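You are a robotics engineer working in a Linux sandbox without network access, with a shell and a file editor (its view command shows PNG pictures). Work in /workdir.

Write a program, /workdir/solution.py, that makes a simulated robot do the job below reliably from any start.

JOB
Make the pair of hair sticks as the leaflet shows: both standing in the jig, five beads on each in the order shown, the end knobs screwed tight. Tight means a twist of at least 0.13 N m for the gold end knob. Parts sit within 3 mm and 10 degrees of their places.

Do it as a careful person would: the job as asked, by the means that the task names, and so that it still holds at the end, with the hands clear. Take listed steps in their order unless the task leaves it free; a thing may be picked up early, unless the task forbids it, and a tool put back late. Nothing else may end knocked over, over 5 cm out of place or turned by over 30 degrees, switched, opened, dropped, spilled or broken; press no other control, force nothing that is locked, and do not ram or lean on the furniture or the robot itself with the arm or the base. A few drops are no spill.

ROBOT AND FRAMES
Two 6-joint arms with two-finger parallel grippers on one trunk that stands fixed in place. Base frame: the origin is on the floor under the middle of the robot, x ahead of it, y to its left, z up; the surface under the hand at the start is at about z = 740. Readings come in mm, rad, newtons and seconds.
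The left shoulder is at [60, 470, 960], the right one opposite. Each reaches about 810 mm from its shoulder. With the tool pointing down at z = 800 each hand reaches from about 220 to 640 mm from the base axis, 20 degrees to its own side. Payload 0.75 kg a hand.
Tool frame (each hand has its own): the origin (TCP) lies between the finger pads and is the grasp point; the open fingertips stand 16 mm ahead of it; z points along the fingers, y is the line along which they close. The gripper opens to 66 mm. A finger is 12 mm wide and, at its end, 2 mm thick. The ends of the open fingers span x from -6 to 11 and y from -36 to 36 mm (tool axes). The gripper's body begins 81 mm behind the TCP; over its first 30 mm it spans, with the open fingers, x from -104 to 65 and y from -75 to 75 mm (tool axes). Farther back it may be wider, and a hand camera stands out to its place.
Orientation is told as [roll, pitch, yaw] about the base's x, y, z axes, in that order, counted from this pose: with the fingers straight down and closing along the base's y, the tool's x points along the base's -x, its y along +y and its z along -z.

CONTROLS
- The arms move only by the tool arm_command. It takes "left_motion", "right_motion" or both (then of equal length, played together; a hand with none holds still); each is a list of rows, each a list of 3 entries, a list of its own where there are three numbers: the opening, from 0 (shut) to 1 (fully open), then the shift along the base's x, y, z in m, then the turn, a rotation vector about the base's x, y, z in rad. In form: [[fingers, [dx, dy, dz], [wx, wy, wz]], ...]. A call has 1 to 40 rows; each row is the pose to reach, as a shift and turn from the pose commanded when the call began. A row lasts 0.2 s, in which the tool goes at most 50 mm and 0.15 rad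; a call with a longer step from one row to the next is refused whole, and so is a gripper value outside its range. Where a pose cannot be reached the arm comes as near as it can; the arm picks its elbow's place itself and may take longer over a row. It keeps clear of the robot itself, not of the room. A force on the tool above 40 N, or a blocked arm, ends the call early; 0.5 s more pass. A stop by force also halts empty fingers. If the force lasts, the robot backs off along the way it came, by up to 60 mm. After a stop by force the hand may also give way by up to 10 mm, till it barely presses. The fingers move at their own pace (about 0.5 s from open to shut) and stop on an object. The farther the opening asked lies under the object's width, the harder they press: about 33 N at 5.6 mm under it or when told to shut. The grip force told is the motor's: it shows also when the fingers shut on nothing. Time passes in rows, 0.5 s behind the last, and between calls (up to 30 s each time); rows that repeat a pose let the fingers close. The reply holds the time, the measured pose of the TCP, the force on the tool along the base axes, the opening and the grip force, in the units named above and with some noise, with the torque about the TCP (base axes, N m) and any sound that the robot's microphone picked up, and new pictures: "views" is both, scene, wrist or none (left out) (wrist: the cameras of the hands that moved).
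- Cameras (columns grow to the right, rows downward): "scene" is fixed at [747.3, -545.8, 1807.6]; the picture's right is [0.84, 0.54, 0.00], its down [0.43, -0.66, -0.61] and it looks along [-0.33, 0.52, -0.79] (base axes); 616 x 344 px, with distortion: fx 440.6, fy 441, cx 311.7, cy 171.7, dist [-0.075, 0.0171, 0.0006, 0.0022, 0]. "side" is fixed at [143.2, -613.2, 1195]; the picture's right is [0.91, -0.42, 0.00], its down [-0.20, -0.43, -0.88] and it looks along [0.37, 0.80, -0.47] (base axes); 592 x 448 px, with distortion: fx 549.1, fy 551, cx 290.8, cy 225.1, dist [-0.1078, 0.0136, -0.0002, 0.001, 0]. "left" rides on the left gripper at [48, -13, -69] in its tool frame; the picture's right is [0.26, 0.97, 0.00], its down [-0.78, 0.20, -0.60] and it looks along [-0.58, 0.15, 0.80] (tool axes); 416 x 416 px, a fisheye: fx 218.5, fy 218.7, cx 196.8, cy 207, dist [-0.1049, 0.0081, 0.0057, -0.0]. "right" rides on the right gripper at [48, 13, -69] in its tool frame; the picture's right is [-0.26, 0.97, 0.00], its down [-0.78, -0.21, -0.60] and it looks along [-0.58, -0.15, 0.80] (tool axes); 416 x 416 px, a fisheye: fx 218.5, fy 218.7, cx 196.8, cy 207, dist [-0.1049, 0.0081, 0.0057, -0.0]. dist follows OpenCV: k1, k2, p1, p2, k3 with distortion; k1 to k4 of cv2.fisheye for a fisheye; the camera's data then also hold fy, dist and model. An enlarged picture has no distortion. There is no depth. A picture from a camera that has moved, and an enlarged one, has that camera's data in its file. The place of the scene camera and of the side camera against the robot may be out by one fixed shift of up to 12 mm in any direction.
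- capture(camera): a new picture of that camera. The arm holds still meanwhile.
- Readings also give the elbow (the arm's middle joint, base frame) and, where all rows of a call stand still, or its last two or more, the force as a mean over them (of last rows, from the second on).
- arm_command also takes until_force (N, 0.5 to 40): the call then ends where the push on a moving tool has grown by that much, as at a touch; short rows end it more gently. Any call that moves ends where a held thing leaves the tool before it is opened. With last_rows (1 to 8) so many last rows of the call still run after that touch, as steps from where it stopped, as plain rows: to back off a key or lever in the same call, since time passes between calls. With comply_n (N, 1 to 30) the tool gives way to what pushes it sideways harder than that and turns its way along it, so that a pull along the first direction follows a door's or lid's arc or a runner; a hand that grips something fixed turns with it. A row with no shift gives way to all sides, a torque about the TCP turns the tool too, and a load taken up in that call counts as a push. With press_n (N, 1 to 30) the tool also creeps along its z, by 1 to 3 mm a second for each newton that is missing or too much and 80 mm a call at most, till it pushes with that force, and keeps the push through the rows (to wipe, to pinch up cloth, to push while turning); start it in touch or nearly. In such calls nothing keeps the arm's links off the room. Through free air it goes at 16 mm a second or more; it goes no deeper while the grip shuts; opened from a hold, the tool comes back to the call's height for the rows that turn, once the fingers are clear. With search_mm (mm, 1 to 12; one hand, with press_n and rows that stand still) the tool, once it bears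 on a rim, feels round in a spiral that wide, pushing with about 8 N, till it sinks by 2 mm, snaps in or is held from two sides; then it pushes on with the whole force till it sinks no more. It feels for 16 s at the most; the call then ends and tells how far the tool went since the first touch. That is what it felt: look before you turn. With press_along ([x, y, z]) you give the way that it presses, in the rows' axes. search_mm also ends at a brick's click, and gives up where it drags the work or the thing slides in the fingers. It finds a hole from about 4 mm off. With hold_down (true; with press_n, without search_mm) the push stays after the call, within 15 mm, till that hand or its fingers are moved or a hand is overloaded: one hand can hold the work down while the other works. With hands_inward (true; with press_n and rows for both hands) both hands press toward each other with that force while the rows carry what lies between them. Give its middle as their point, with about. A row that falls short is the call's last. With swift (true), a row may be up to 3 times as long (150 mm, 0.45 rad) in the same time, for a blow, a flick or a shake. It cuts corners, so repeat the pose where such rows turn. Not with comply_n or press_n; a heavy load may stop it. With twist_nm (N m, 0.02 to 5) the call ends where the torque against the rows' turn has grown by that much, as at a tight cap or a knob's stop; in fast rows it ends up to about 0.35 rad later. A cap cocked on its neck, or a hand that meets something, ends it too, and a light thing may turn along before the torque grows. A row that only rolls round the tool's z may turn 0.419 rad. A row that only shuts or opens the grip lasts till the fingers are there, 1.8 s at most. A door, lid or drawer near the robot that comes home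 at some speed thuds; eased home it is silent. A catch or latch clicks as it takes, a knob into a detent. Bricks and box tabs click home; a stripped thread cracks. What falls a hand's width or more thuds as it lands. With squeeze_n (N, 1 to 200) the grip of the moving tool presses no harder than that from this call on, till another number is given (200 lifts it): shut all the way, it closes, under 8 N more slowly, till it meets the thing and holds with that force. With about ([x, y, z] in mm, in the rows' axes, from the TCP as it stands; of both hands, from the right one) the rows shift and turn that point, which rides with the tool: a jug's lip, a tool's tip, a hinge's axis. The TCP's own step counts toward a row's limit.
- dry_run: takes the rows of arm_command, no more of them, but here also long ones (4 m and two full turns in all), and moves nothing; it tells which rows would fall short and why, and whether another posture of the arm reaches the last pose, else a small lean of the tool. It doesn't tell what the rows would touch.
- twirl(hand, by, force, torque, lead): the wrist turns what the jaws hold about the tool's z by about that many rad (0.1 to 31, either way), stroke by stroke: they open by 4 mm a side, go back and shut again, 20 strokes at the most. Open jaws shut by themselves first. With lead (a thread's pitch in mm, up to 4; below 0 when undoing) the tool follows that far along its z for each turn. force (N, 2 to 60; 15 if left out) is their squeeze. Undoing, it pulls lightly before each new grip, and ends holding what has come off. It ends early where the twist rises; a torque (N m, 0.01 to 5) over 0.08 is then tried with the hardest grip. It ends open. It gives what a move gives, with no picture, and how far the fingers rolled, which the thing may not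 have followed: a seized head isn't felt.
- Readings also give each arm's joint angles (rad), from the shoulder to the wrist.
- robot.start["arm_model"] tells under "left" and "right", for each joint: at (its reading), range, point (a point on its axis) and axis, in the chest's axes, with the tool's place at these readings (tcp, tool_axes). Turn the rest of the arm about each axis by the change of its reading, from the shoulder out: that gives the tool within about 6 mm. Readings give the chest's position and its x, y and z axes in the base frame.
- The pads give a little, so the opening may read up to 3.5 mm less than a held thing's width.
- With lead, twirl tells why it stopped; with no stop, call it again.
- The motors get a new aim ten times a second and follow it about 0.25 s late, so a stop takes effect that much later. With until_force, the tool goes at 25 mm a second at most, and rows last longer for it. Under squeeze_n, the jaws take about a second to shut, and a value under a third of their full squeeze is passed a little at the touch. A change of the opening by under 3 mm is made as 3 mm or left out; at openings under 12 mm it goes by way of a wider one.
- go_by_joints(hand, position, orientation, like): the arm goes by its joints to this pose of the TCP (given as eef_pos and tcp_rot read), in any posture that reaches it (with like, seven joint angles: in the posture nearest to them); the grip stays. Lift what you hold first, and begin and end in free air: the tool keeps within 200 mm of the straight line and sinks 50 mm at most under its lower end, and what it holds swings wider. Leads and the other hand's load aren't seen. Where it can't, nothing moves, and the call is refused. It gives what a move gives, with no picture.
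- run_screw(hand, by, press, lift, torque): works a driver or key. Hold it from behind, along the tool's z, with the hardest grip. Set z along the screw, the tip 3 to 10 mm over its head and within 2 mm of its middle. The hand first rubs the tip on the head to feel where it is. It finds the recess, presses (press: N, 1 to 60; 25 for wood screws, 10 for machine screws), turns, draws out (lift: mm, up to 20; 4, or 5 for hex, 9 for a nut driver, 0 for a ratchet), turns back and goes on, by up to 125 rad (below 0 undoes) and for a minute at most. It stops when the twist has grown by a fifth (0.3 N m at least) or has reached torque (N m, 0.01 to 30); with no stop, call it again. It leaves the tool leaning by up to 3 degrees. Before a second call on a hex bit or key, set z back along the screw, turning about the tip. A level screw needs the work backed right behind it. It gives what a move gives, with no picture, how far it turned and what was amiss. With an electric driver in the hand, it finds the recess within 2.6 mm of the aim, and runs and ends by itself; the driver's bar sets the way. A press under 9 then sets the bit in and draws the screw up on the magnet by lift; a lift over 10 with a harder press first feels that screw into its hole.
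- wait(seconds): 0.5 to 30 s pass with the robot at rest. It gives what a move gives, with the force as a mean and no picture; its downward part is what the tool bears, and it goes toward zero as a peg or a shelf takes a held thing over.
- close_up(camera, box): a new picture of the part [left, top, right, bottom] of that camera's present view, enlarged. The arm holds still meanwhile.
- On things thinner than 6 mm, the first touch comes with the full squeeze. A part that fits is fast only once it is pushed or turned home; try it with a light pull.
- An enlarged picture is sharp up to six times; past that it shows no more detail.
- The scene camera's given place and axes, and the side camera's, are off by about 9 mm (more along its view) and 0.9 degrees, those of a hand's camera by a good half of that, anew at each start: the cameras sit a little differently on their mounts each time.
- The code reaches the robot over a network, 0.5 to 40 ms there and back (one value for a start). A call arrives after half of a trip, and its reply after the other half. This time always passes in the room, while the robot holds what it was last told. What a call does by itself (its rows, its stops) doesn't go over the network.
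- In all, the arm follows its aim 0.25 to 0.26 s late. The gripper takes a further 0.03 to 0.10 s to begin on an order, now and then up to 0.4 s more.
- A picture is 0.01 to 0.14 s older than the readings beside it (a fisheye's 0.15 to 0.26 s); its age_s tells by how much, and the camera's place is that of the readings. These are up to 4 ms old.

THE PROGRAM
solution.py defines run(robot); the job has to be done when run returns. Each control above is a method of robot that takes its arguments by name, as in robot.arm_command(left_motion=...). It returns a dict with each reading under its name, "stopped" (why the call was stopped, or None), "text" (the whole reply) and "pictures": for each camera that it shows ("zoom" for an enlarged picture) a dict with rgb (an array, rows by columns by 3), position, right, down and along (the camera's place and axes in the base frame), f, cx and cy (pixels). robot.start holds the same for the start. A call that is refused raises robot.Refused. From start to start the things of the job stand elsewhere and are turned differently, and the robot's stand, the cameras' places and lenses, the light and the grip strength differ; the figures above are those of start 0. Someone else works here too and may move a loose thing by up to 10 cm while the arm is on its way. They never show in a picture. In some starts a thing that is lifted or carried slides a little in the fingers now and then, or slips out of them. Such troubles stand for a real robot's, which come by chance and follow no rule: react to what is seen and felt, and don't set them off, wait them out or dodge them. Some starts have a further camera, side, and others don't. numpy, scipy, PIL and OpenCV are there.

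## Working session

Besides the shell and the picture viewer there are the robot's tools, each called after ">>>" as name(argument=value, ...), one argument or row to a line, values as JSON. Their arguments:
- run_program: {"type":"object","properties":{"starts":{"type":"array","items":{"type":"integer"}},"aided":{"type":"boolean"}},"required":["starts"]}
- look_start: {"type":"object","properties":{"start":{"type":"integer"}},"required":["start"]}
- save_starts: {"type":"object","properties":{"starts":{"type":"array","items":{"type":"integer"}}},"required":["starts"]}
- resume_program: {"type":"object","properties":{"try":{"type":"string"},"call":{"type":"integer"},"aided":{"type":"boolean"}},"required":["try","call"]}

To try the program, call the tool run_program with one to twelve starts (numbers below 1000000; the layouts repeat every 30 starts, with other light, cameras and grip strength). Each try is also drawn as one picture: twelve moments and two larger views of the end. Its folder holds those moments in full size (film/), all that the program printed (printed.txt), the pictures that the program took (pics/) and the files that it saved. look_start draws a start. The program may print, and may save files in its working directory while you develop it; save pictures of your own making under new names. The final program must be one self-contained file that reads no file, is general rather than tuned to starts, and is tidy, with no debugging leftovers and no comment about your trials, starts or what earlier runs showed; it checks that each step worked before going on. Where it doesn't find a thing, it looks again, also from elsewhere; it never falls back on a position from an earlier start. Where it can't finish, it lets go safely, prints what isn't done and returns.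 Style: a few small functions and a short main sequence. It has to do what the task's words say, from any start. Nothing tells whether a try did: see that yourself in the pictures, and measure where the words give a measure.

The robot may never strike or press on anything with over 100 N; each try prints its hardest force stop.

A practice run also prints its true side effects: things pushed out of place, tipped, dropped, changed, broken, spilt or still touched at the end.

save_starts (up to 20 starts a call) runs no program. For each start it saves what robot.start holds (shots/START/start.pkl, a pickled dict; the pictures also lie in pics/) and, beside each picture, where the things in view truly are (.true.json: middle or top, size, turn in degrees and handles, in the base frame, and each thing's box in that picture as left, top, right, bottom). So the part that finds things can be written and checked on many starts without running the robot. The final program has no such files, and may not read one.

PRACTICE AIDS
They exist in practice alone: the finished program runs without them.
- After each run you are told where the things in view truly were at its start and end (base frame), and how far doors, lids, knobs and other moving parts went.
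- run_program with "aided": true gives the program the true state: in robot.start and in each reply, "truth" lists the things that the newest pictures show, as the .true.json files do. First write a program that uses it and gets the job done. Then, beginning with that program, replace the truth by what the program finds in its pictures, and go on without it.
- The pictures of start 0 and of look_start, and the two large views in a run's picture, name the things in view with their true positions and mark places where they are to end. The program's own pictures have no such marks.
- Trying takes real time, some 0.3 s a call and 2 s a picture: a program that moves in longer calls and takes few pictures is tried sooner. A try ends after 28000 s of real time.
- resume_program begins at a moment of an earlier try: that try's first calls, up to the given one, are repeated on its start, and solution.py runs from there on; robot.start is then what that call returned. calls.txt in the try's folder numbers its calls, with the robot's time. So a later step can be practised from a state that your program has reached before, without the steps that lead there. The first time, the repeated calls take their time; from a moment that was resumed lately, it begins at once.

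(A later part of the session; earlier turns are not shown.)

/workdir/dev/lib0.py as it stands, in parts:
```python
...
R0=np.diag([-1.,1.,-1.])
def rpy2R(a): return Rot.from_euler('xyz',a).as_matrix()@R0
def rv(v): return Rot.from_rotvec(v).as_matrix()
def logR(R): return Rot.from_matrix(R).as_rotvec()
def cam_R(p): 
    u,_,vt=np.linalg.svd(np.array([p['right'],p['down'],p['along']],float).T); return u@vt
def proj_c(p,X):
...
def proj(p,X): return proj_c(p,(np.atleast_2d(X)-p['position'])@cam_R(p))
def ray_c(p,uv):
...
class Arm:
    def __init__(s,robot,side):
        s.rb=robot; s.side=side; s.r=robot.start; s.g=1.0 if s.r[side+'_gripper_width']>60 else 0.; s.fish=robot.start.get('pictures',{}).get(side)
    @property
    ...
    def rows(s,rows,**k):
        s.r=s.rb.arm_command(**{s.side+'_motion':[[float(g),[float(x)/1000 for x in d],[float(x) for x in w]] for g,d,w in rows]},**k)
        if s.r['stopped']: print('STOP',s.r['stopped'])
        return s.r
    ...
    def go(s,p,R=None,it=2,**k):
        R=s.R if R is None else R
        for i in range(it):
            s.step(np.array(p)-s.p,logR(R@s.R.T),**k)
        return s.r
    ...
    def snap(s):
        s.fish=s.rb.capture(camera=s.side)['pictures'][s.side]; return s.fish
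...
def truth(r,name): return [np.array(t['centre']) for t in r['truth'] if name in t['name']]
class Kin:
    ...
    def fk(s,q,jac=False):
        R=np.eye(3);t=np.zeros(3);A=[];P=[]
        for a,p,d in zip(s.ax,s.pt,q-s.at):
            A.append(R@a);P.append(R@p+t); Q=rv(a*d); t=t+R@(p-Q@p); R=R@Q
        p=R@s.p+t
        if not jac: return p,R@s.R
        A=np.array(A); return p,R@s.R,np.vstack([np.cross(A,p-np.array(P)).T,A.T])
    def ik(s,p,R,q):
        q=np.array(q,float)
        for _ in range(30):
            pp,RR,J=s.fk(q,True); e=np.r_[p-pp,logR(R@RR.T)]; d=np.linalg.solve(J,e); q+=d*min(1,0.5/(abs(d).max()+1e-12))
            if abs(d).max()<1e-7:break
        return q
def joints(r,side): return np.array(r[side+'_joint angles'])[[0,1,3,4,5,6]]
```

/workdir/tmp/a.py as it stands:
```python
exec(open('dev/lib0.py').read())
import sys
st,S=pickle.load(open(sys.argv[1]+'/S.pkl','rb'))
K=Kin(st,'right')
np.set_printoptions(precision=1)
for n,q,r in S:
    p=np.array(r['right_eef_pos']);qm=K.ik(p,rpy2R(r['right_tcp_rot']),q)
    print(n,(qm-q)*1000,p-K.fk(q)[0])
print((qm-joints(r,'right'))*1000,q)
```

>>> run_program(
  starts=[1,2],
)

```text
start 1: the program crashed; ended at 90 s after 32 calls; force stops 0; side effects: none; picture: runs/007_start1/film.png
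truly, at the start (base frame, mm): brown hair stick middle [438.0, 302.0, 764.0], turned 0.0 degrees; gold spacer bead middle [436.0, -221.0, 748.0], turned -115.0 degrees; pink barrel bead middle [430.0, -116.0, 751.0], turned -115.0 degrees; white pearl bead middle [462.0, -284.0, 752.0], turned -115.0 degrees; teal faceted bead middle [456.0, -179.0, 751.0], turned -115.0 degrees; purple drum bead middle [371.0, -242.0, 749.0], turned -115.0 degrees; brown hair stick middle [486.0, 302.0, 764.0], turned 0.0 degrees; gold spacer bead middle [520.0, -159.0, 748.0], turned -115.0 degrees; pink barrel bead middle [417.0, -263.0, 751.0], turned -115.0 degrees; white pearl bead middle [410.0, -158.0, 752.0], turned -115.0 degrees; teal faceted bead middle [391.0, -200.0, 751.0], turned -115.0 degrees; purple drum bead middle [501.0, -200.0, 749.0], turned -115.0 degrees; gold end knob middle [592.0, 324.0, 757.0], turned -90.0 degrees; gold end knob middle [591.0, 270.0, 757.0], turned -86.0 degrees; orange barrel bead middle [475.0, -138.0, 751.0], turned -115.0 degrees; bead tray middle [446.0, -200.0, 744.0], turned -115.0 degrees
truly, at the end (base frame, mm): brown hair stick middle [438.0, 302.0, 764.0], turned 0.0 degrees; gold spacer bead middle [436.0, -221.0, 748.0], turned -115.0 degrees; pink barrel bead middle [430.0, -116.0, 751.0], turned -115.0 degrees; white pearl bead middle [462.0, -284.0, 752.0], turned -115.0 degrees; teal faceted bead middle [456.0, -179.0, 751.0], turned -115.0 degrees; purple drum bead middle [371.0, -242.0, 749.0], turned -115.0 degrees; brown hair stick middle [486.0, 302.0, 764.0], turned 0.0 degrees; gold spacer bead middle [520.0, -159.0, 748.0], turned -115.0 degrees; pink barrel bead middle [417.0, -263.0, 751.0], turned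 -115.0 degrees; white pearl bead middle [410.0, -158.0, 752.0], turned -115.0 degrees; teal faceted bead middle [391.0, -200.0, 751.0], turned -115.0 degrees; purple drum bead middle [501.0, -200.0, 749.0], turned -115.0 degrees; gold end knob middle [592.0, 324.0, 757.0], turned -90.0 degrees; gold end knob middle [591.0, 270.0, 757.0], turned -86.0 degrees; orange barrel bead middle [475.0, -138.0, 751.0], turned -115.0 degrees; bead tray middle [446.0, -200.0, 744.0], turned -115.0 degrees
Traceback (most recent call last):
  File "solution.py", line 103, in run
    play([K.fk(q+dq*k) for k in (1,1,.75,.5,.25,0,0)])
    ~~~~^^^^^^^^^^^^^^^^^^^^^^^^^^^^^^^^^^^^^^^^^^^^^^
  File "solution.py", line 93, in play
    A.rows([(1,p-cp,logR(R@cR.T)) for p,R in poses]); cp,cR=poses[-1]
    ~~~~~~^^^^^^^^^^^^^^^^^^^^^^^^^^^^^^^^^^^^^^^^^^
  File "solution.py", line 47, in rows
    s.r=s.rb.arm_command(**{s.side+'_motion':[[float(g),[float(x)/1000 for x in d],[float(x) for x in w]] for g,d,w in rows]},**k)
        ~~~~~~~~~~~~~~~~^^^^^^^^^^^^^^^^^^^^^^^^^^^^^^^^^^^^^^^^^^^^^^^^^^^^^^^^^^^^^^^^^^^^^^^^^^^^^^^^^^^^^^^^^^^^^^^^^^^^^^^^^^
Refused: row 1 steps farther than a row can; nothing moved

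start 2: the program crashed; ended at 90 s after 32 calls; force stops 0; side effects: none; picture: runs/007_start2/film.png
truly, at the start (base frame, mm): brown hair stick middle [338.0, 302.0, 764.0], turned 0.0 degrees; gold spacer bead middle [391.0, -170.0, 748.0], turned -82.0 degrees; pink barrel bead middle [328.0, -86.0, 751.0], turned -82.0 degrees; white pearl bead middle [447.0, -208.0, 752.0], turned -82.0 degrees; teal faceted bead middle [384.0, -124.0, 751.0], turned -82.0 degrees; purple drum bead middle [348.0, -222.0, 749.0], turned -82.0 degrees; brown hair stick middle [386.0, 302.0, 764.0], turned 0.0 degrees; gold spacer bead middle [427.0, -72.0, 748.0], turned -82.0 degrees; pink barrel bead middle [397.0, -215.0, 751.0], turned -82.0 degrees; white pearl bead middle [335.0, -131.0, 752.0], turned -82.0 degrees; teal faceted bead middle [341.0, -177.0, 751.0], turned -82.0 degrees; purple drum bead middle [433.0, -117.0, 749.0], turned -82.0 degrees; gold end knob middle [493.0, 345.0, 757.0], turned 69.0 degrees; gold end knob middle [495.0, 277.0, 757.0], turned -92.0 degrees; orange barrel bead middle [377.0, -79.0, 751.0], turned -82.0 degrees; bead tray middle [387.0, -147.0, 744.0], turned -82.0 degrees
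truly, at the end (base frame, mm): brown hair stick middle [338.0, 302.0, 764.0], turned 0.0 degrees; gold spacer bead middle [391.0, -170.0, 748.0], turned -82.0 degrees; pink barrel bead middle [328.0, -86.0, 751.0], turned -82.0 degrees; white pearl bead middle [447.0, -208.0, 752.0], turned -82.0 degrees; teal faceted bead middle [384.0, -124.0, 751.0], turned -82.0 degrees; purple drum bead middle [348.0, -222.0, 749.0], turned -82.0 degrees; brown hair stick middle [386.0, 302.0, 764.0], turned 0.0 degrees; gold spacer bead middle [427.0, -72.0, 748.0], turned -82.0 degrees; pink barrel bead middle [397.0, -215.0, 751.0], turned -82.0 degrees; white pearl bead middle [335.0, -131.0, 752.0], turned -82.0 degrees; teal faceted bead middle [341.0, -177.0, 751.0], turned -82.0 degrees; purple drum bead middle [433.0, -117.0, 749.0], turned -82.0 degrees; gold end knob middle [493.0, 345.0, 757.0], turned 69.0 degrees; gold end knob middle [495.0, 277.0, 757.0], turned -92.0 degrees; orange barrel bead middle [377.0, -79.0, 751.0], turned -82.0 degrees; green faceted bead middle [440.0, -163.0, 751.0], turned -82.0 degrees
Traceback (most recent call last):
  File "solution.py", line 103, in run
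    play([K.fk(q+dq*k) for k in (1,1,.75,.5,.25,0,0)])
    ~~~~^^^^^^^^^^^^^^^^^^^^^^^^^^^^^^^^^^^^^^^^^^^^^^
  File "solution.py", line 93, in play
    A.rows([(1,p-cp,logR(R@cR.T)) for p,R in poses]); cp,cR=poses[-1]
    ~~~~~~^^^^^^^^^^^^^^^^^^^^^^^^^^^^^^^^^^^^^^^^^^
  File "solution.py", line 47, in rows
    s.r=s.rb.arm_command(**{s.side+'_motion':[[float(g),[float(x)/1000 for x in d],[float(x) for x in w]] for g,d,w in rows]},**k)
        ~~~~~~~~~~~~~~~~^^^^^^^^^^^^^^^^^^^^^^^^^^^^^^^^^^^^^^^^^^^^^^^^^^^^^^^^^^^^^^^^^^^^^^^^^^^^^^^^^^^^^^^^^^^^^^^^^^^^^^^^^^
Refused: row 1 steps farther than a row can; nothing moved
```

```bash
cd /workdir; for d in $(ls -d runs/*|tail -2); do python3 tmp/a.py $d; done
```

```text
Traceback (most recent call last):
  File "/workdir/tmp/a.py", line 3, in <module>
    st,S=pickle.load(open(sys.argv[1]+'/S.pkl','rb'))
                     ~~~~^^^^^^^^^^^^^^^^^^^^^^^^^^^
FileNotFoundError: [Errno 2] No such file or directory: 'runs/007_start1/S.pkl'
Traceback (most recent call last):
  File "/workdir/tmp/a.py", line 3, in <module>
    st,S=pickle.load(open(sys.argv[1]+'/S.pkl','rb'))
                     ~~~~^^^^^^^^^^^^^^^^^^^^^^^^^^^
FileNotFoundError: [Errno 2] No such file or directory: 'runs/007_start2/S.pkl'
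```

```bash
cd /workdir; cat > dev/starts.py <<'E'
import json,glob
def things(s):
    th={}
    for f in glob.glob(f'/workdir/shots/{s}/pics/*.true.json'):
        for t in json.load(open(f))['things']: th[(t['name'],tuple(t['centre']))]=t
    return list(th.values())
def load(s): return pickle.load(open(f'/workdir/shots/{s}/start.pkl','rb'))
E
cat > tmp/a.py <<'E'
exec(open('dev/lib0.py').read()); exec(open('dev/starts.py').read())
ims=[]
for s in range(30):
    d=load(s); m=np.mean([t['centre'] for t in things(s) if 'stick' in t['name']],0)
    # top-down resample at z=830 from the right hand camera and the left
    xs,ys=np.meshgrid(np.arange(-40,160,1.),np.arange(-340,-100,1.))
    X=np.c_[xs.ravel()+m[0],ys.ravel()+m[1],np.full(xs.size,830.)]
    p=d['pictures']['right']
    uv=proj(p,X).reshape(xs.shape+(2,)).astype(np.float32)
    im=cv2.remap(p['rgb'],uv[...,0],uv[...,1],cv2.INTER_CUBIC)[:,:,::-1].copy()
    for dy in(-36.5,36.5): cv2.circle(im,(102,int(340-221+dy)),3,(0,0,255),1)
    cv2.putText(im,f'{s} {m[0]:.0f},{m[1]:.0f}',(2,14),0,0.5,(255,0,0),1)
    ims.append(im)
cv2.imwrite('tmp/m.png',np.vstack([np.hstack(ims[i:i+10]) for i in(0,10,20)]))
E
python3 tmp/a.py
```

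```text
(no output)
```

View /workdir/tmp/m.png

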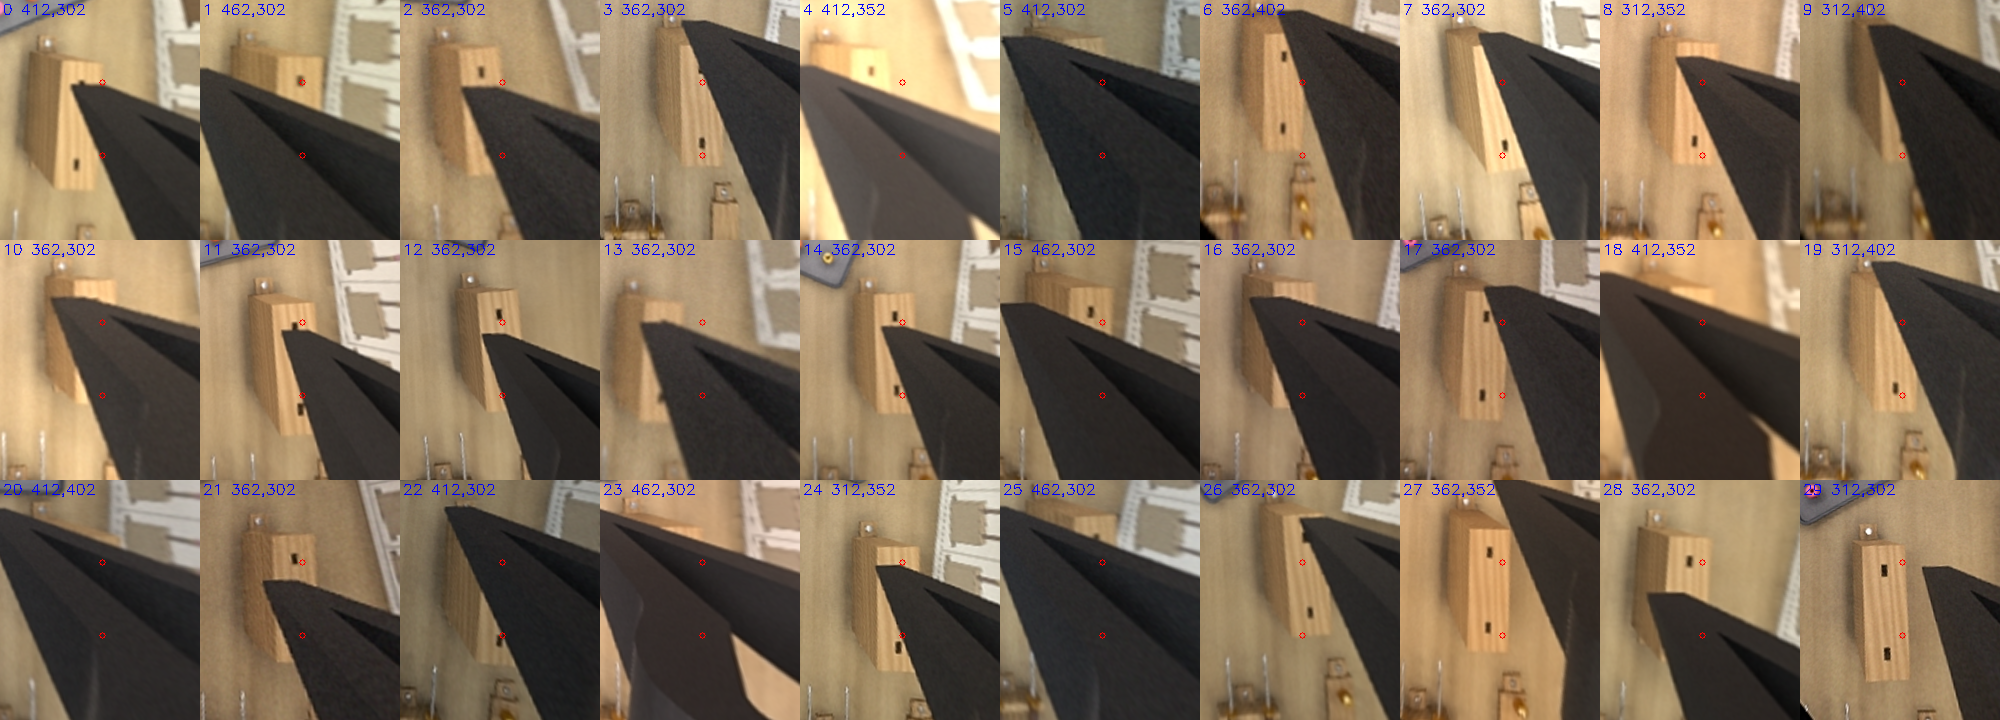

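```bash
cd /workdir; cat > dev/e3.py <<'E'
def run(robot):
    A=Arm(robot,'left'); K=Kin(robot.start,'left'); S=[]; V=[]
    B=Arm(robot,'right'); B.go([330,-250,1000],R0)
    cp,cR=A.p,A.R
    def play(poses):
        nonlocal cp,cR
        A.rows([(1,p-cp,logR(R@cR.T)) for p,R in poses]); cp,cR=poses[-1]
    def line(p,R):
        n=int(max(np.linalg.norm(p-cp)/30,np.linalg.norm(logR(R@cR.T))/0.12)+2); play([(cp+(p-cp)*min(1,i/n),rv(logR(R@cR.T)*min(i/n,1))@cR) for i in range(1,n+3)])
    rng=np.random.default_rng(0)
    m=np.mean(truth(robot.start,'stick'),0)
    for T,R in (([m[0],m[1],850],R0),([m[0]+52,m[1]-230,950],rv([0,0,-0.75])@rv([0,-0.35,0])@R0)):
        line(np.array(T,float),R)
        q0=K.ik(cp,cR,joints(A.r,'left'))
        for i in range(6):
            dq=np.array([1,-1,1,1,1,1])*0.025
            q=q0+rng.normal(size=6)*0.002*(i>2)
            play([K.fk(q+dq*k) for k in (.5,1,1,.75,.5,.25,0,0)])
            S.append(('runup',q,A.r))
        for i in range(2):
            A.r=robot.wait(seconds=2); S.append(('wait',q,A.r))
        for i in range(5):
            dq=rng.choice([-1,1],6)*0.025
            q=q0
            play([K.fk(q+dq*k) for k in (.5,1,1,.75,.5,.25,0,0)])
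            S.append(('dir'+str(-np.sign(dq).astype(int)),q,A.r))
        for i in range(4):
            dq=rng.choice([-1,1],6)*0.015
            play([K.fk(q+dq*(1-k/24)*(-1)**k) for k in range(25)])
            S.append(('dither',q,A.r))
    for i in range(26):
        while 1:
            p=np.array([m[0]+rng.uniform(-60,120),m[1]+rng.uniform(-300,60),rng.uniform(900,980)])
            R=rv([0,0,rng.uniform(-1.5,0.6)])@rv([rng.uniform(-.3,.3),rng.uniform(-.6,.25),0])@R0
            w=p-200*R[:,2]
            if 280<np.linalg.norm(w-[60,470,960])<580: break
        line(p,R); A.r=robot.wait(seconds=0.5)
        V.append((A.r,A.snap()))
    pickle.dump((robot.start,S,V),open('S.pkl','wb'))
E
cat dev/lib0.py dev/e3.py > solution.py
cat > tmp/a.py <<E
exec(open('dev/lib0.py').read())
import sys
st,S,V=pickle.load(open(sys.argv[1]+'/S.pkl','rb'))
K=Kin(st,'left')
np.set_printoptions(precision=1)
for n,q,r in S:
    p=np.array(r['left_eef_pos']);qm=K.ik(p,rpy2R(r['left_tcp_rot']),q)
    print(n,(qm-q)*1000,p-K.fk(q)[0])
print((qm-joints(r,'left'))*1000,q)
E
```

```text
(no output)
```

>>> run_program(
  starts=[0,1],
  aided=true,
)

```text
start 0: the program ran to its end; ended at 207 s after 116 calls; force stops 0; side effects: none; picture: runs/008_start0/film.png
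truly, at the start (base frame, mm): brown hair stick middle [388.0, 302.0, 764.0], turned 0.0 degrees; gold spacer bead middle [402.0, -141.0, 748.0], turned -116.0 degrees; pink barrel bead middle [398.0, -37.0, 751.0], turned -116.0 degrees; white pearl bead middle [426.0, -205.0, 752.0], turned -116.0 degrees; teal faceted bead middle [422.0, -100.0, 751.0], turned -116.0 degrees; purple drum bead middle [337.0, -160.0, 749.0], turned -116.0 degrees; brown hair stick middle [436.0, 302.0, 764.0], turned 0.0 degrees; gold spacer bead middle [488.0, -81.0, 748.0], turned -116.0 degrees; pink barrel bead middle [382.0, -182.0, 751.0], turned -116.0 degrees; white pearl bead middle [378.0, -78.0, 752.0], turned -116.0 degrees; teal faceted bead middle [357.0, -119.0, 751.0], turned -116.0 degrees; purple drum bead middle [467.0, -122.0, 749.0], turned -116.0 degrees; gold end knob middle [539.0, 323.0, 757.0], turned -91.0 degrees; gold end knob middle [537.0, 277.0, 757.0], turned -90.0 degrees; orange barrel bead middle [443.0, -59.0, 751.0], turned -116.0 degrees; bead tray middle [412.0, -121.0, 744.0], turned -116.0 degrees
truly, at the end (base frame, mm): brown hair stick middle [388.0, 302.0, 764.0], turned 0.0 degrees; gold spacer bead middle [402.0, -141.0, 748.0], turned -116.0 degrees; pink barrel bead middle [398.0, -37.0, 751.0], turned -116.0 degrees; white pearl bead middle [426.0, -205.0, 752.0], turned -116.0 degrees; teal faceted bead middle [422.0, -100.0, 751.0], turned -116.0 degrees; purple drum bead middle [337.0, -160.0, 749.0], turned -116.0 degrees; brown hair stick middle [436.0, 302.0, 764.0], turned 0.0 degrees; gold spacer bead middle [488.0, -81.0, 748.0], turned -116.0 degrees; pink barrel bead middle [382.0, -182.0, 751.0], turned -116.0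 degrees; white pearl bead middle [378.0, -78.0, 752.0], turned -116.0 degrees; teal faceted bead middle [357.0, -119.0, 751.0], turned -116.0 degrees; purple drum bead middle [467.0, -122.0, 749.0], turned -116.0 degrees; gold end knob middle [539.0, 323.0, 757.0], turned -91.0 degrees; gold end knob middle [537.0, 277.0, 757.0], turned -90.0 degrees; leaflet middle [721.0, 4.0, 873.0], turned -97.0 degrees; orange barrel bead middle [443.0, -59.0, 751.0], turned -116.0 degrees

start 1: the program ran to its end; ended at 206 s after 116 calls; force stops 0; side effects: none; picture: runs/008_start1/film.png
truly, at the start (base frame, mm): brown hair stick middle [438.0, 302.0, 764.0], turned 0.0 degrees; gold spacer bead middle [436.0, -221.0, 748.0], turned -115.0 degrees; pink barrel bead middle [430.0, -116.0, 751.0], turned -115.0 degrees; white pearl bead middle [462.0, -284.0, 752.0], turned -115.0 degrees; teal faceted bead middle [456.0, -179.0, 751.0], turned -115.0 degrees; purple drum bead middle [371.0, -242.0, 749.0], turned -115.0 degrees; brown hair stick middle [486.0, 302.0, 764.0], turned 0.0 degrees; gold spacer bead middle [520.0, -159.0, 748.0], turned -115.0 degrees; pink barrel bead middle [417.0, -263.0, 751.0], turned -115.0 degrees; white pearl bead middle [410.0, -158.0, 752.0], turned -115.0 degrees; teal faceted bead middle [391.0, -200.0, 751.0], turned -115.0 degrees; purple drum bead middle [501.0, -200.0, 749.0], turned -115.0 degrees; gold end knob middle [592.0, 324.0, 757.0], turned -90.0 degrees; gold end knob middle [591.0, 270.0, 757.0], turned -86.0 degrees; orange barrel bead middle [475.0, -138.0, 751.0], turned -115.0 degrees; bead tray middle [446.0, -200.0, 744.0], turned -115.0 degrees
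truly, at the end (base frame, mm): brown hair stick middle [438.0, 302.0, 764.0], turned 0.0 degrees; gold spacer bead middle [436.0, -221.0, 748.0], turned -115.0 degrees; pink barrel bead middle [430.0, -116.0, 751.0], turned -115.0 degrees; white pearl bead middle [462.0, -284.0, 752.0], turned -115.0 degrees; teal faceted bead middle [456.0, -179.0, 751.0], turned -115.0 degrees; purple drum bead middle [371.0, -242.0, 749.0], turned -115.0 degrees; brown hair stick middle [486.0, 302.0, 764.0], turned 0.0 degrees; gold spacer bead middle [520.0, -159.0, 748.0], turned -115.0 degrees; pink barrel bead middle [417.0, -263.0, 751.0], turned -115.0 degrees; white pearl bead middle [410.0, -158.0, 752.0], turned -115.0 degrees; teal faceted bead middle [391.0, -200.0, 751.0], turned -115.0 degrees; purple drum bead middle [501.0, -200.0, 749.0], turned -115.0 degrees; gold end knob middle [592.0, 324.0, 757.0], turned -90.0 degrees; gold end knob middle [591.0, 270.0, 757.0], turned -86.0 degrees; leaflet middle [726.0, 11.0, 873.0], turned -85.0 degrees; orange barrel bead middle [475.0, -138.0, 751.0], turned -115.0 degrees
```

```bash
cd /workdir; for d in $(ls -d runs/*|tail -2); do python3 tmp/a.py $d; done
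```

```text
runup [  1.8 -14.3  18.9   3.7   1.7  -0.5] [-5.9  1.4  1. ]
runup [ -0.3 -15.6  24.7   6.   -5.8  -5.9] [-6.2  2.   0.1]
runup [  0.9 -14.6  22.7   4.9  -4.4  -5. ] [-6.   1.6  0.2]
runup [  2.3 -13.4  18.    3.8   3.4   0.6] [-6.1  1.2  0.9]
runup [  0.8 -11.7  17.9   5.6   2.3   1.9] [-5.9  1.5  0.2]
runup [  3.3 -12.   22.    2.1   0.2   1.7] [-7.   1.6 -0.6]
wait [  1.3 -11.3  18.7   2.7  -0.8  -0.6] [-5.5  1.6 -0.1]
wait [  2.5 -10.5  16.7   1.6  -1.3   2.2] [-4.9  1.   0.1]
dir[ 1  1 -1 -1  1 -1] [ -4.6 -11.3  25.7   7.3 -13.9   2. ] [-4.9  3.  -1.8]
dir[-1  1 -1 -1  1  1] [  4.9 -11.9  25.    0.  -13.1  -2.2] [-5.8  0.7 -1.4]
dir[-1 -1 -1  1 -1  1] [ 2.7  7.6 20.6 -3.5 -1.4 -2.3] [-7.8  3.2 -7.8]
dir[ 1 -1  1  1 -1 -1] [ -1.1   6.7  10.   -0.7 -10.9   3.3] [-1.9  1.5 -5. ]
dir[ 1  1  1 -1  1 -1] [ -3.2  -5.6   7.4   4.1 -11.1  -1.7] [0.3 0.5 0.4]
dither [  0.9  -6.5  15.1   1.2 -11.2  -1.8] [-2.7  0.7 -1.1]
dither [-2.1 -6.4 14.5  3.9 -6.2 -4.4] [-3.1  1.7 -1. ]
dither [-0.  -6.2 13.7  3.9 -5.7 -2.3] [-3.3  0.9 -0.9]
dither [-1.5 -4.8 11.6  3.3 -5.8 -3.5] [-2.4  1.2 -0.9]
runup [-1.6 -3.4 16.8 16.2  3.1 -6.6] [-4.6  1.9 -4.4]
runup [-1.2 -4.5 20.6 10.8 -5.5 -5.5] [-3.6  1.9 -4.6]
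runup [-1.6 -4.  21.6 13.6 -9.  -5.3] [-3.5  1.4 -5. ]
runup [-2.6 -3.1 23.3 17.2 -6.  -9.1] [-4.2  2.1 -6.3]
runup [ 1.6 -2.6 21.4  8.6 -2.  -0.8] [-5.1  1.7 -6.1]
runup [-1.9 -3.6 18.4 15.4  1.4 -8.1] [-4.4  2.2 -4.7]
wait [-2.1 -2.6 15.1 15.7  0.8 -9.5] [-3.7  1.6 -4. ]
wait [ -3.1  -3.3  15.9  16.1  -1.5 -10.6] [-3.2  1.8 -3.8]
dir[ 1  1 -1 -1  1 -1] [ -7.5  -2.7  28.1  16.3 -15.9  -7.6] [-1.7  3.7 -7.6]
dir[-1  1  1 -1 -1  1] [ -1.6  -1.9   3.8  12.5  -3.2 -11.5] [-1.1 -0.7 -0.1]
dir[ 1 -1 -1  1 -1 -1] [-6.7 14.  23.2  7.  -5.3 -6.7] [ -1.7   5.3 -15.9]
dir[ 1 -1 -1  1 -1 -1] [-8.  16.7 20.7 11.1 -1.7 -9.9] [ -1.8   5.4 -16.8]
dir[ 1  1  1 -1  1 -1] [-6.5  9.5  5.9 13.9 -6.8 -6.4] [ 0.7  1.1 -7.1]
dither [-1.4  8.7 13.6  4.5 -5.5 -3.4] [-1.7  1.7 -9.5]
dither [ -3.4   7.7  18.4  11.8  -9.4 -10.8] [ -2.1   1.9 -10.4]
dither [-2.8  7.3 16.4 10.  -9.  -8.4] [-1.8  1.6 -9.5]
dither [-3.4  8.7 14.8  7.3 -3.6 -5.7] [ -1.7   2.6 -10. ]
[ 0.4 -0.1 -1.5 -0.3  3.  -0.5] [ 0.8  0.5  1.2 -0.   1.1  0. ]
runup [  1.4 -17.1  25.6   6.6  -5.4  -2.1] [-6.4  0.8  0.9]
runup [ -1.  -17.1  24.9  12.9  -4.7  -7.8] [-6.3  0.7  1.1]
runup [  2.  -16.9  24.4   6.5  -2.2   0.6] [-6.7  0.7  1.1]
runup [ -2.2 -17.3  23.4  11.6  -0.8  -7.6] [-6.2  1.5  1.5]
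runup [  1.8 -15.5  29.1   5.4  -9.4   3.2] [-7.   1.1 -0.7]
runup [  0.4 -14.   24.1   6.3  -2.6  -4.2] [-6.5  1.4 -0.1]
wait [  0.3 -12.4  21.    5.3  -3.   -3.8] [-5.5  1.2  0. ]
wait [  0.1 -12.8  19.7   5.5  -3.5  -2.1] [-4.9  1.   0.5]
dir[ 1  1 -1 -1  1 -1] [ -6.4 -13.4  24.4   9.  -10.9  -2.2] [-4.2  3.1 -0.4]
dir[-1  1 -1 -1  1  1] [ -1.1 -13.5  25.7   5.1  -9.7  -8.8] [-5.5  1.9 -0.7]
dir[-1 -1 -1  1 -1  1] [-0.8  3.5 19.1  6.6 -1.1 -9.3] [-6.8  2.  -6.3]
dir[ 1 -1  1  1 -1 -1] [-5.   3.6  8.4 -1.  -6.2  4.5] [-1.1  3.  -3.7]
dir[ 1  1  1 -1  1 -1] [ -7.8   0.6   9.3   8.9 -15.1  -5.6] [ 0.4  1.9 -2.6]
dither [ 0.  -0.3 19.5  2.4 -9.2  0.7] [-4.9  1.6 -4.8]
dither [-2.9  0.  16.9  4.6 -7.7 -0.4] [-4.   2.2 -4.3]
dither [-2.8 -0.5 15.8  6.3 -7.8 -4.1] [-3.7  1.7 -3.8]
dither [-2.  -1.  17.4  4.1 -8.1 -2.2] [-4.1  1.9 -4. ]
runup [-1.7 -7.6 21.8 14.3 -0.6 -4.6] [-4.3  1.6 -3.3]
runup [-0.9 -6.5 20.5 15.  -5.5 -6.1] [-3.8  0.4 -3.2]
runup [-0.7 -6.6 27.9 17.9 -5.6 -7.1] [-5.4  0.9 -5.8]
runup [-2.8 -5.5 27.6 20.1 -9.7 -9.5] [-4.2  1.  -6.1]
runup [-0.1 -5.2 26.2 12.7 -5.5 -9.4] [-4.8  1.2 -6.1]
runup [ -1.9  -6.   28.4  14.4 -11.3  -8.7] [-3.8  1.3 -6. ]
wait [-2.4 -4.6 25.4 14.5 -9.5 -9.2] [-3.4  1.3 -5.8]
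wait [ -2.9  -5.6  27.3  14.9 -12.4  -9.8] [-3.1  1.4 -5.7]
dir[ 1  1 -1 -1  1 -1] [ -7.5  -6.2  26.5  15.3 -11.6  -6.9] [-1.3  3.4 -5.1]
dir[-1  1  1 -1 -1  1] [ -1.9  -5.9  14.4  18.6  -6.7 -16. ] [-2.7 -0.6 -1.2]
dir[ 1 -1 -1  1 -1 -1] [ -6.2  14.1  31.1   9.1 -10.9  -5.3] [ -2.3   4.7 -19.1]
dir[ 1 -1 -1  1 -1 -1] [-6.  13.6 23.6  8.7 -5.9 -6.7] [ -1.8   4.2 -16.4]
dir[ 1  1  1 -1  1 -1] [ -5.8   6.4  20.6  11.7 -15.5  -4.9] [ -0.2   2.  -10.3]
dither [-2.8  6.3 20.1 11.  -8.  -6.4] [ -2.3   1.6 -10.6]
dither [-4.8  5.4 19.5 13.8 -6.3 -9.4] [-2.   2.2 -9.9]
dither [-4.1  6.  15.   9.4 -5.6 -7. ] [-1.1  2.  -8.7]
dither [ -1.4   4.9  22.8   9.1 -10.4  -6.3] [ -2.7   1.3 -10.6]
[ 0.8  0.8  0.6 -1.1 -0.5  0.8] [ 0.7  0.7  0.9  0.   1.2 -0. ]
```

```bash
cd /workdir; cat > tmp/ba.py <<'E'
exec(open('dev/lib0.py').read())
import sys,itertools
from scipy.optimize import least_squares
st,S,V=pickle.load(open(sys.argv[1]+'/S.pkl','rb'))
K=Kin(st,'left')
G=np.array([cv2.cvtColor(p['rgb'],cv2.COLOR_RGB2GRAY) for r,p in V])
mask=(np.percentile(G,80,axis=0)>70).astype(np.uint8); mask=cv2.erode(mask,np.ones((7,7)))
sift=cv2.SIFT_create(contrastThreshold=0.015)
F=[]
for g,(r,p) in zip(G,V):
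    g2=cv2.resize(g,None,fx=2,fy=2,interpolation=cv2.INTER_CUBIC)
    k,d=sift.detectAndCompute(g2,cv2.resize(mask,None,fx=2,fy=2)); uv=(np.array([a.pt for a in k])+0.5)/2-0.5-0.125
    F.append((ray_c(p,uv),d))
print([len(f[0]) for f in F])
Q=[];M=[]
for r,p in V:
    P=np.array(r['left_eef_pos']);R=rpy2R(r['left_tcp_rot']);Q.append(K.ik(P,R,joints(r,'left'))); M.append((R.T@(p['position']-P),R.T@cam_R(p)))
mp=np.mean([m[0] for m in M],0); mR=Rot.from_matrix([m[1] for m in M]).mean().as_matrix(); print(mp,np.std([m[0] for m in M],0),mR)
Q=[K.ik(p['position']-cam_R(p)@mR.T@mp,cam_R(p)@mR.T,q) for q,(r,p) in zip(Q,V)]
I=[];A=[];B=[]
bf=cv2.BFMatcher()
for i,j in itertools.combinations(range(len(V)),2):
    m=[a for a,b in bf.knnMatch(F[i][1],F[j][1],k=2) if a.distance<0.7*b.distance]
    for a in m: I.append((i,j));A.append(F[i][0][a.queryIdx]);B.append(F[j][0][a.trainIdx])
I=np.array(I);A=np.array(A);B=np.array(B);print(len(I))
def grav(q):
    p,R,J=K.fk(q,True); w=p-200*R[:,2]
    # gravity moments: unit masses at the wrist and at the hand
    t=J[2]-0; h=p-110*R[:,2]
    th=J[2]+np.cross(J[3:].T,h-p)[:,2]; tw=J[2]+np.cross(J[3:].T,w-p)[:,2]; tw[3:]=0
    return th/1000,tw/1000
GR=[grav(q) for q in Q]
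def poses(x,free=None):
    C=[];Rs=[]
    for k,(q,(th,tw)) in enumerate(zip(Q,GR)):
        dq=x[:6]+x[12:18]*th
        p,R=K.fk(q+dq); c=p+R@(mp+x[6:9]*100); Rc=R@rv(x[9:12])@mR
        if free is not None: c=c+free[k,:3]*100; Rc=rv(free[k,3:])@Rc
        C.append(c);Rs.append(Rc)
    return np.array(C),np.array(Rs)
def geo(x,free=None):
    C,Rs=poses(x,free); a=np.einsum('nij,nj->ni',Rs[I[:,0]],A); b=np.einsum('nij,nj->ni',Rs[I[:,1]],B); t=C[I[:,1]]-C[I[:,0]]; L=np.linalg.norm(t,axis=1); t=t/L[:,None]
    e=np.einsum('ni,ni->n',np.cross(a,b),t)/np.sqrt((np.cross(a,t)**2).sum(1)+(np.cross(b,t)**2).sum(1))
    n=np.cross(a,b); s=np.einsum('ni,ni->n',np.cross(t*L[:,None],b),n)/(n**2).sum(1)
    return e,C[I[:,0]]+a*s[:,None],np.linalg.norm(n,axis=1)
np.set_printoptions(precision=2)
for name,sg in (('offsets',1e-5),('flex',0.2)):
    sig=np.r_[[1e-4,.03,.03,.06,.06,.06],[.04]*3,[.008]*3,[sg]*6]
    x=np.zeros(18)
    for sc in (0.02,0.005,0.002):
        x=least_squares(lambda x:np.r_[np.sign(e:=geo(x)[0])*np.sqrt(np.log1p((e/sc)**2)),x/sig*0.5],x).x
    e,X,par=geo(x); ok=abs(e)<0.005
    print(name,'dq',np.degrees(x[:6]),'cam',x[6:9]*100,np.degrees(x[9:12]),'flex',x[12:],'inl',ok.mean(),'med mrad',np.median(abs(e))*1000)
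    z=X[ok&(par>0.2),2]; print(np.histogram(z,np.arange(730,770,2))[0])
I,A,B=I[ok],A[ok],B[ok]
fr=least_squares(lambda f:np.r_[geo(x,f.reshape(-1,6))[0]/0.001,f/0.01],np.zeros(6*len(V)),loss='soft_l1').x.reshape(-1,6)
print('free',np.median(abs(geo(x,fr)[0]))*1000,fr[:,:3].std(0)*100,np.degrees(fr[:,3:].std(0)))
pickle.dump((x,poses(x),poses(x,fr)),open(sys.argv[1]+'/cal.pkl','wb'))
E
for d in runs/008*; do python3 tmp/ba.py $d; done
```

```text
[1215, 1029, 1543, 575, 632, 1330, 343, 1404, 1063, 712, 1275, 1207, 1240, 1372, 910, 560, 1334, 1379, 1276, 352, 267, 470, 1102, 356, 560, 1450]
[ 48.89 -12.8  -69.27] [0.24 0.74 0.29] [[ 0.26 -0.77 -0.58]
 [ 0.97  0.21  0.15]
 [ 0.   -0.6   0.8 ]]
26887
offsets dq [ 0.    0.08  0.06  4.07 -0.9  -0.96] cam [-9.01  4.94  3.76] [-0.1   0.44 -0.02] flex [-0.  0.  0.  0.  0.  0.] inl 0.5080894112396326 med mrad 4.35577774495152
[  5  12  24  67  73  75 101 104 102  90  82  89  71 100 157 112  85 113  43]
flex dq [ 0.    0.08  0.36  4.07 -0.84 -0.95] cam [-8.76  4.9   3.42] [-0.12  0.39 -0.02] flex [-0.   -0.    0.03  0.01 -0.01  0.06] inl 0.507940640458214 med mrad 4.350172520170976
[  5   5  19  39  82  75  95  93  95  92  98  66  92  75 141 130 104  83  92]
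free 0.6564106045886041 [0.24 0.33 0.31] [0.05 0.05 0.04]
[1557, 1170, 777, 814, 1294, 491, 1492, 1230, 1446, 1333, 1353, 1372, 1379, 809, 1388, 1682, 619, 345, 792, 407, 621, 1479, 1354, 893, 1302, 1411]
[ 47.3  -13.41 -69.09] [0.52 0.47 0.29] [[ 0.26 -0.78 -0.58]
 [ 0.97  0.21  0.15]
 [-0.   -0.6   0.8 ]]
28140
offsets dq [ 0.    0.43  0.06 -1.36 -1.51  2.84] cam [-0.26  1.31  8.4 ] [-0.6  -0.24 -0.06] flex [ 0. -0.  0.  0. -0. -0.] inl 0.5019900497512437 med mrad 4.852313758744713
[ 13  21  39  57  82 119 123 118  90  83 106 181 107 103 151 112  95  99  50]
flex dq [-0.   -0.15  0.56 -1.37 -1.45  2.83] cam [-0.14  1.34  7.75] [-0.59 -0.26 -0.06] flex [-0.   -0.01  0.02  0.02 -0.   -0.01] inl 0.5022743425728501 med mrad 4.815084577932247
[  7  11  10  36  34  67  92 131 131  92  80  87 121 173 127 105 137 112  85]
free 0.7294042565520383 [0.28 0.33 0.36] [0.06 0.07 0.06]
```

```bash
cd /workdir; cat > tmp/b.py <<'E'
exec(open('dev/lib0.py').read()); exec(open('dev/starts.py').read())
import sys
out=[]
for s in (0,1):
    d=f'runs/008_start{s}'
    st,S,V=pickle.load(open(d+'/S.pkl','rb')); x,(C,Rs),(C2,Rs2)=pickle.load(open(d+'/cal.pkl','rb'))
    m=np.mean([t['centre'] for t in things(s) if 'stick' in t['name']],0)
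    row=[]
    for z,(x0,x1,y0,y1,k) in ((744,(-120,180,-400,120,1.5)),(822,(20,90,-290,-160,6)),(826,(20,90,-290,-160,6)),(830,(20,90,-290,-160,6))):
        xs,ys=np.meshgrid(np.arange(x0,x1,1/k),np.arange(y0,y1,1/k))
        X=np.c_[xs.ravel()+m[0],ys.ravel()+m[1],np.full(xs.size,float(z))]
        L=[]
        for (r,p),c,R in zip(V,C,Rs):
            uv=proj_c(p,(X-c)@R).reshape(xs.shape+(2,)).astype(np.float32)
            im=cv2.remap(p['rgb'],uv[...,0],uv[...,1],cv2.INTER_LINEAR).astype(np.float32)
            G=np.percentile([q['rgb'].max(2) for _,q in V],80,axis=0) if not L else G
            ok=cv2.remap(cv2.erode((G>75).astype(np.uint8),np.ones((5,5))),uv[...,0],uv[...,1],0)>0
            im[~ok]=np.nan; L.append(im)
        im=np.nan_to_num(np.nanmedian(L,0)).astype(np.uint8)[:,:,::-1].copy()
        if z==744:
            for t in things(s): cv2.circle(im,(int((t['centre'][0]-m[0]-x0)*k),int((t['centre'][1]-m[1]-y0)*k)),2,(0,0,255),-1)
        row.append(im)
    out.append(np.hstack(row))
cv2.imwrite('tmp/m.png',cv2.resize(np.vstack(out),None,fx=0.75,fy=0.75,interpolation=cv2.INTER_AREA))
E
python3 tmp/b.py 2>&1 | grep -v -i warn
```

```text
(no output)
```

View /workdir/tmp/m.png

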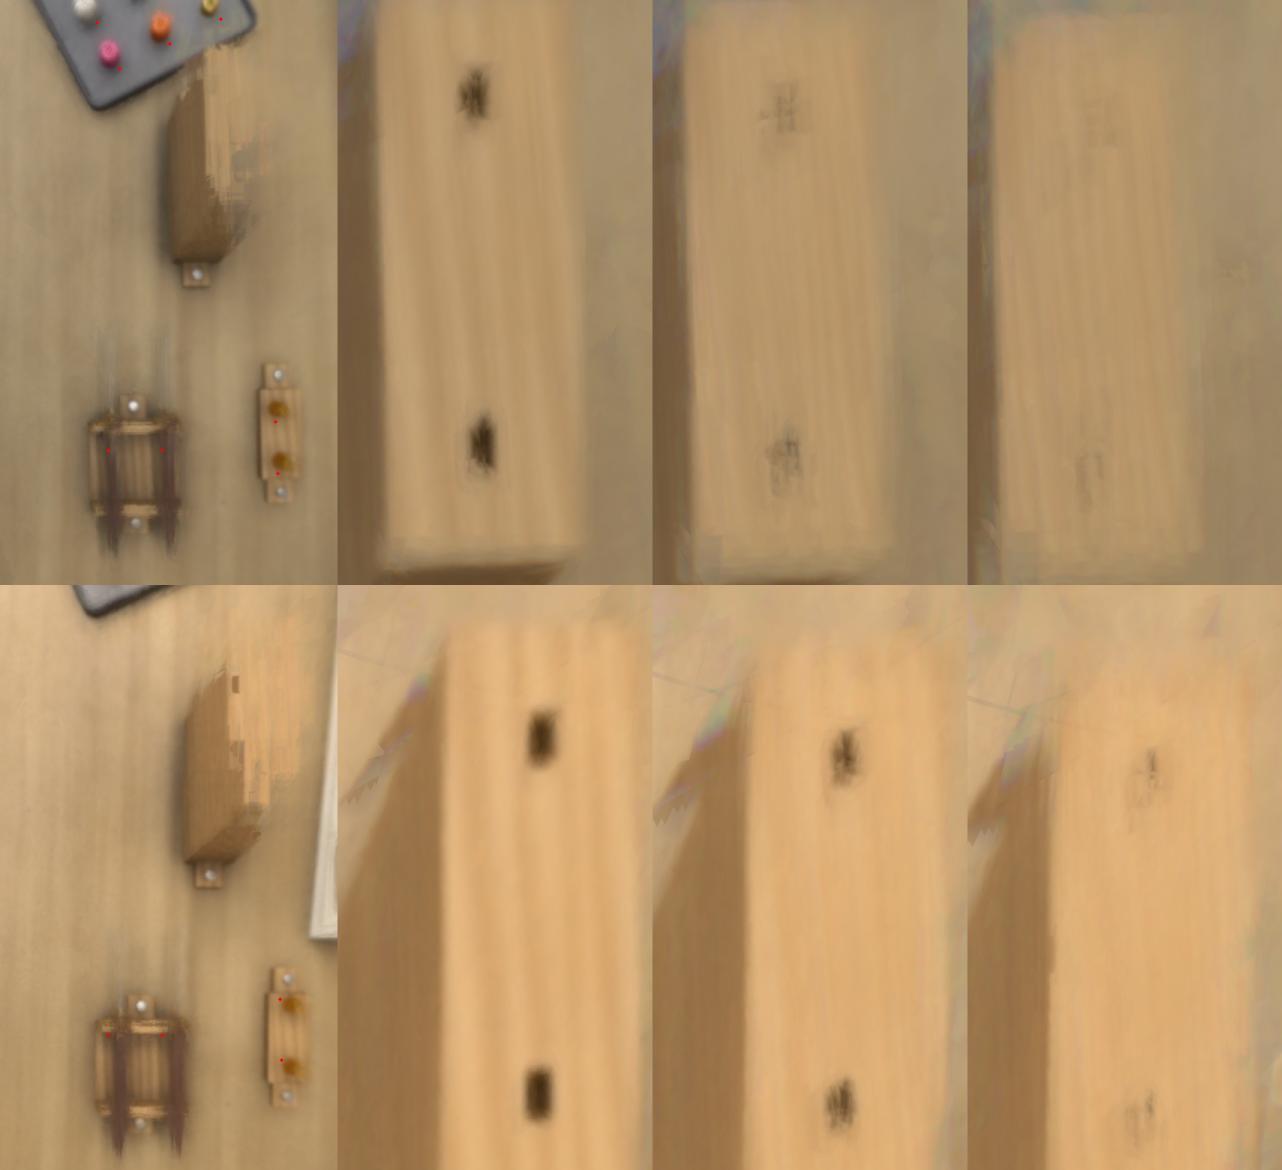

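```bash
cd /workdir; cat > tmp/a.py <<'E'
exec(open('dev/lib0.py').read()); exec(open('dev/starts.py').read())
st,S,V=pickle.load(open('runs/008_start0/S.pkl','rb'))
for r,p in [(st,st['pictures']['left'])]+V[:8]:
    P=np.array(r['left_eef_pos']);R=rpy2R(r['left_tcp_rot']); print(R.T@(p['position']-P),np.degrees(logR(R.T@cam_R(p))),r['left_tcp_rot'])
# leaflet: align every start's best picture to a reference by homography
sift=cv2.SIFT_create(); 
ref=cv2.imread('runs/004_start3/pics/001_zoom.png'); H0=cv2.getPerspectiveTransform(np.float32([[291,16],[546,76],[364,337],[193,181]]),np.float32([[0,0],[560,0],[560,400],[0,400]]))
ref=cv2.warpPerspective(ref,H0,(560,400)); kr,dr=sift.detectAndCompute(ref,None)
ims=[]
for s in range(30):
    best=(0,np.zeros_like(ref))
    for c,p in load(s)['pictures'].items():
        if c in('left',): continue
        im=p['rgb'][:,:,::-1]
        for fx,fy in((2,2),(3.5,2),(2,3)):
            i2=cv2.resize(im,None,fx=fx,fy=fy,interpolation=cv2.INTER_CUBIC); k,d=sift.detectAndCompute(i2,None)
            m=[a for a,b in cv2.BFMatcher().knnMatch(dr,d,k=2) if a.distance<0.8*b.distance]
            if len(m)<10: continue
            H,inl=cv2.findHomography(np.float32([k[a.trainIdx].pt for a in m]),np.float32([kr[a.queryIdx].pt for a in m]),cv2.RANSAC,6)
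            if H is None: continue
            w=cv2.warpPerspective(i2,H,(560,400)); sc=np.corrcoef(cv2.GaussianBlur(w,(0,0),3).ravel(),cv2.GaussianBlur(ref,(0,0),3).ravel())[0,1]
            if sc>best[0]: best=(sc,w)
    im=cv2.resize(best[1][:260],None,fx=0.5,fy=0.5,interpolation=cv2.INTER_AREA); cv2.putText(im,str(s),(230,14),0,0.5,(0,0,255),1); ims.append(im)
cv2.imwrite('tmp/m.png',np.vstack([np.hstack(ims[i:i+5]) for i in range(0,30,5)]))
E
python3 tmp/a.py 2>&1 | grep -v -i warn
```

```text
[ 49.16 -12.46 -69.03] [-31.15 -24.17  72.33] [0.005, 0.011, 0.0]
[ 49.05 -12.91 -69.37] [-31.09 -24.06  72.24] [0.201, -0.105, -0.36]
[ 49.41 -12.4  -69.23] [-31.16 -24.15  72.3 ] [0.3, -0.258, -0.242]
[ 48.52 -13.84 -68.89] [-31.29 -24.07  72.38] [-0.07, 0.173, -1.195]
[ 48.99 -11.89 -69.69] [-31.08 -24.02  72.33] [-0.295, -0.278, 0.283]
[ 49.04 -12.18 -69.8 ] [-31.18 -24.03  72.26] [0.293, -0.487, -0.105]
[ 48.81 -13.65 -69.23] [-31.28 -24.1   72.23] [0.211, 0.084, -1.112]
[ 49.   -12.23 -69.43] [-31.09 -24.06  72.23] [0.226, -0.386, 0.019]
[ 48.45 -13.73 -68.71] [-31.19 -24.16  72.35] [-0.078, 0.171, -1.156]
```

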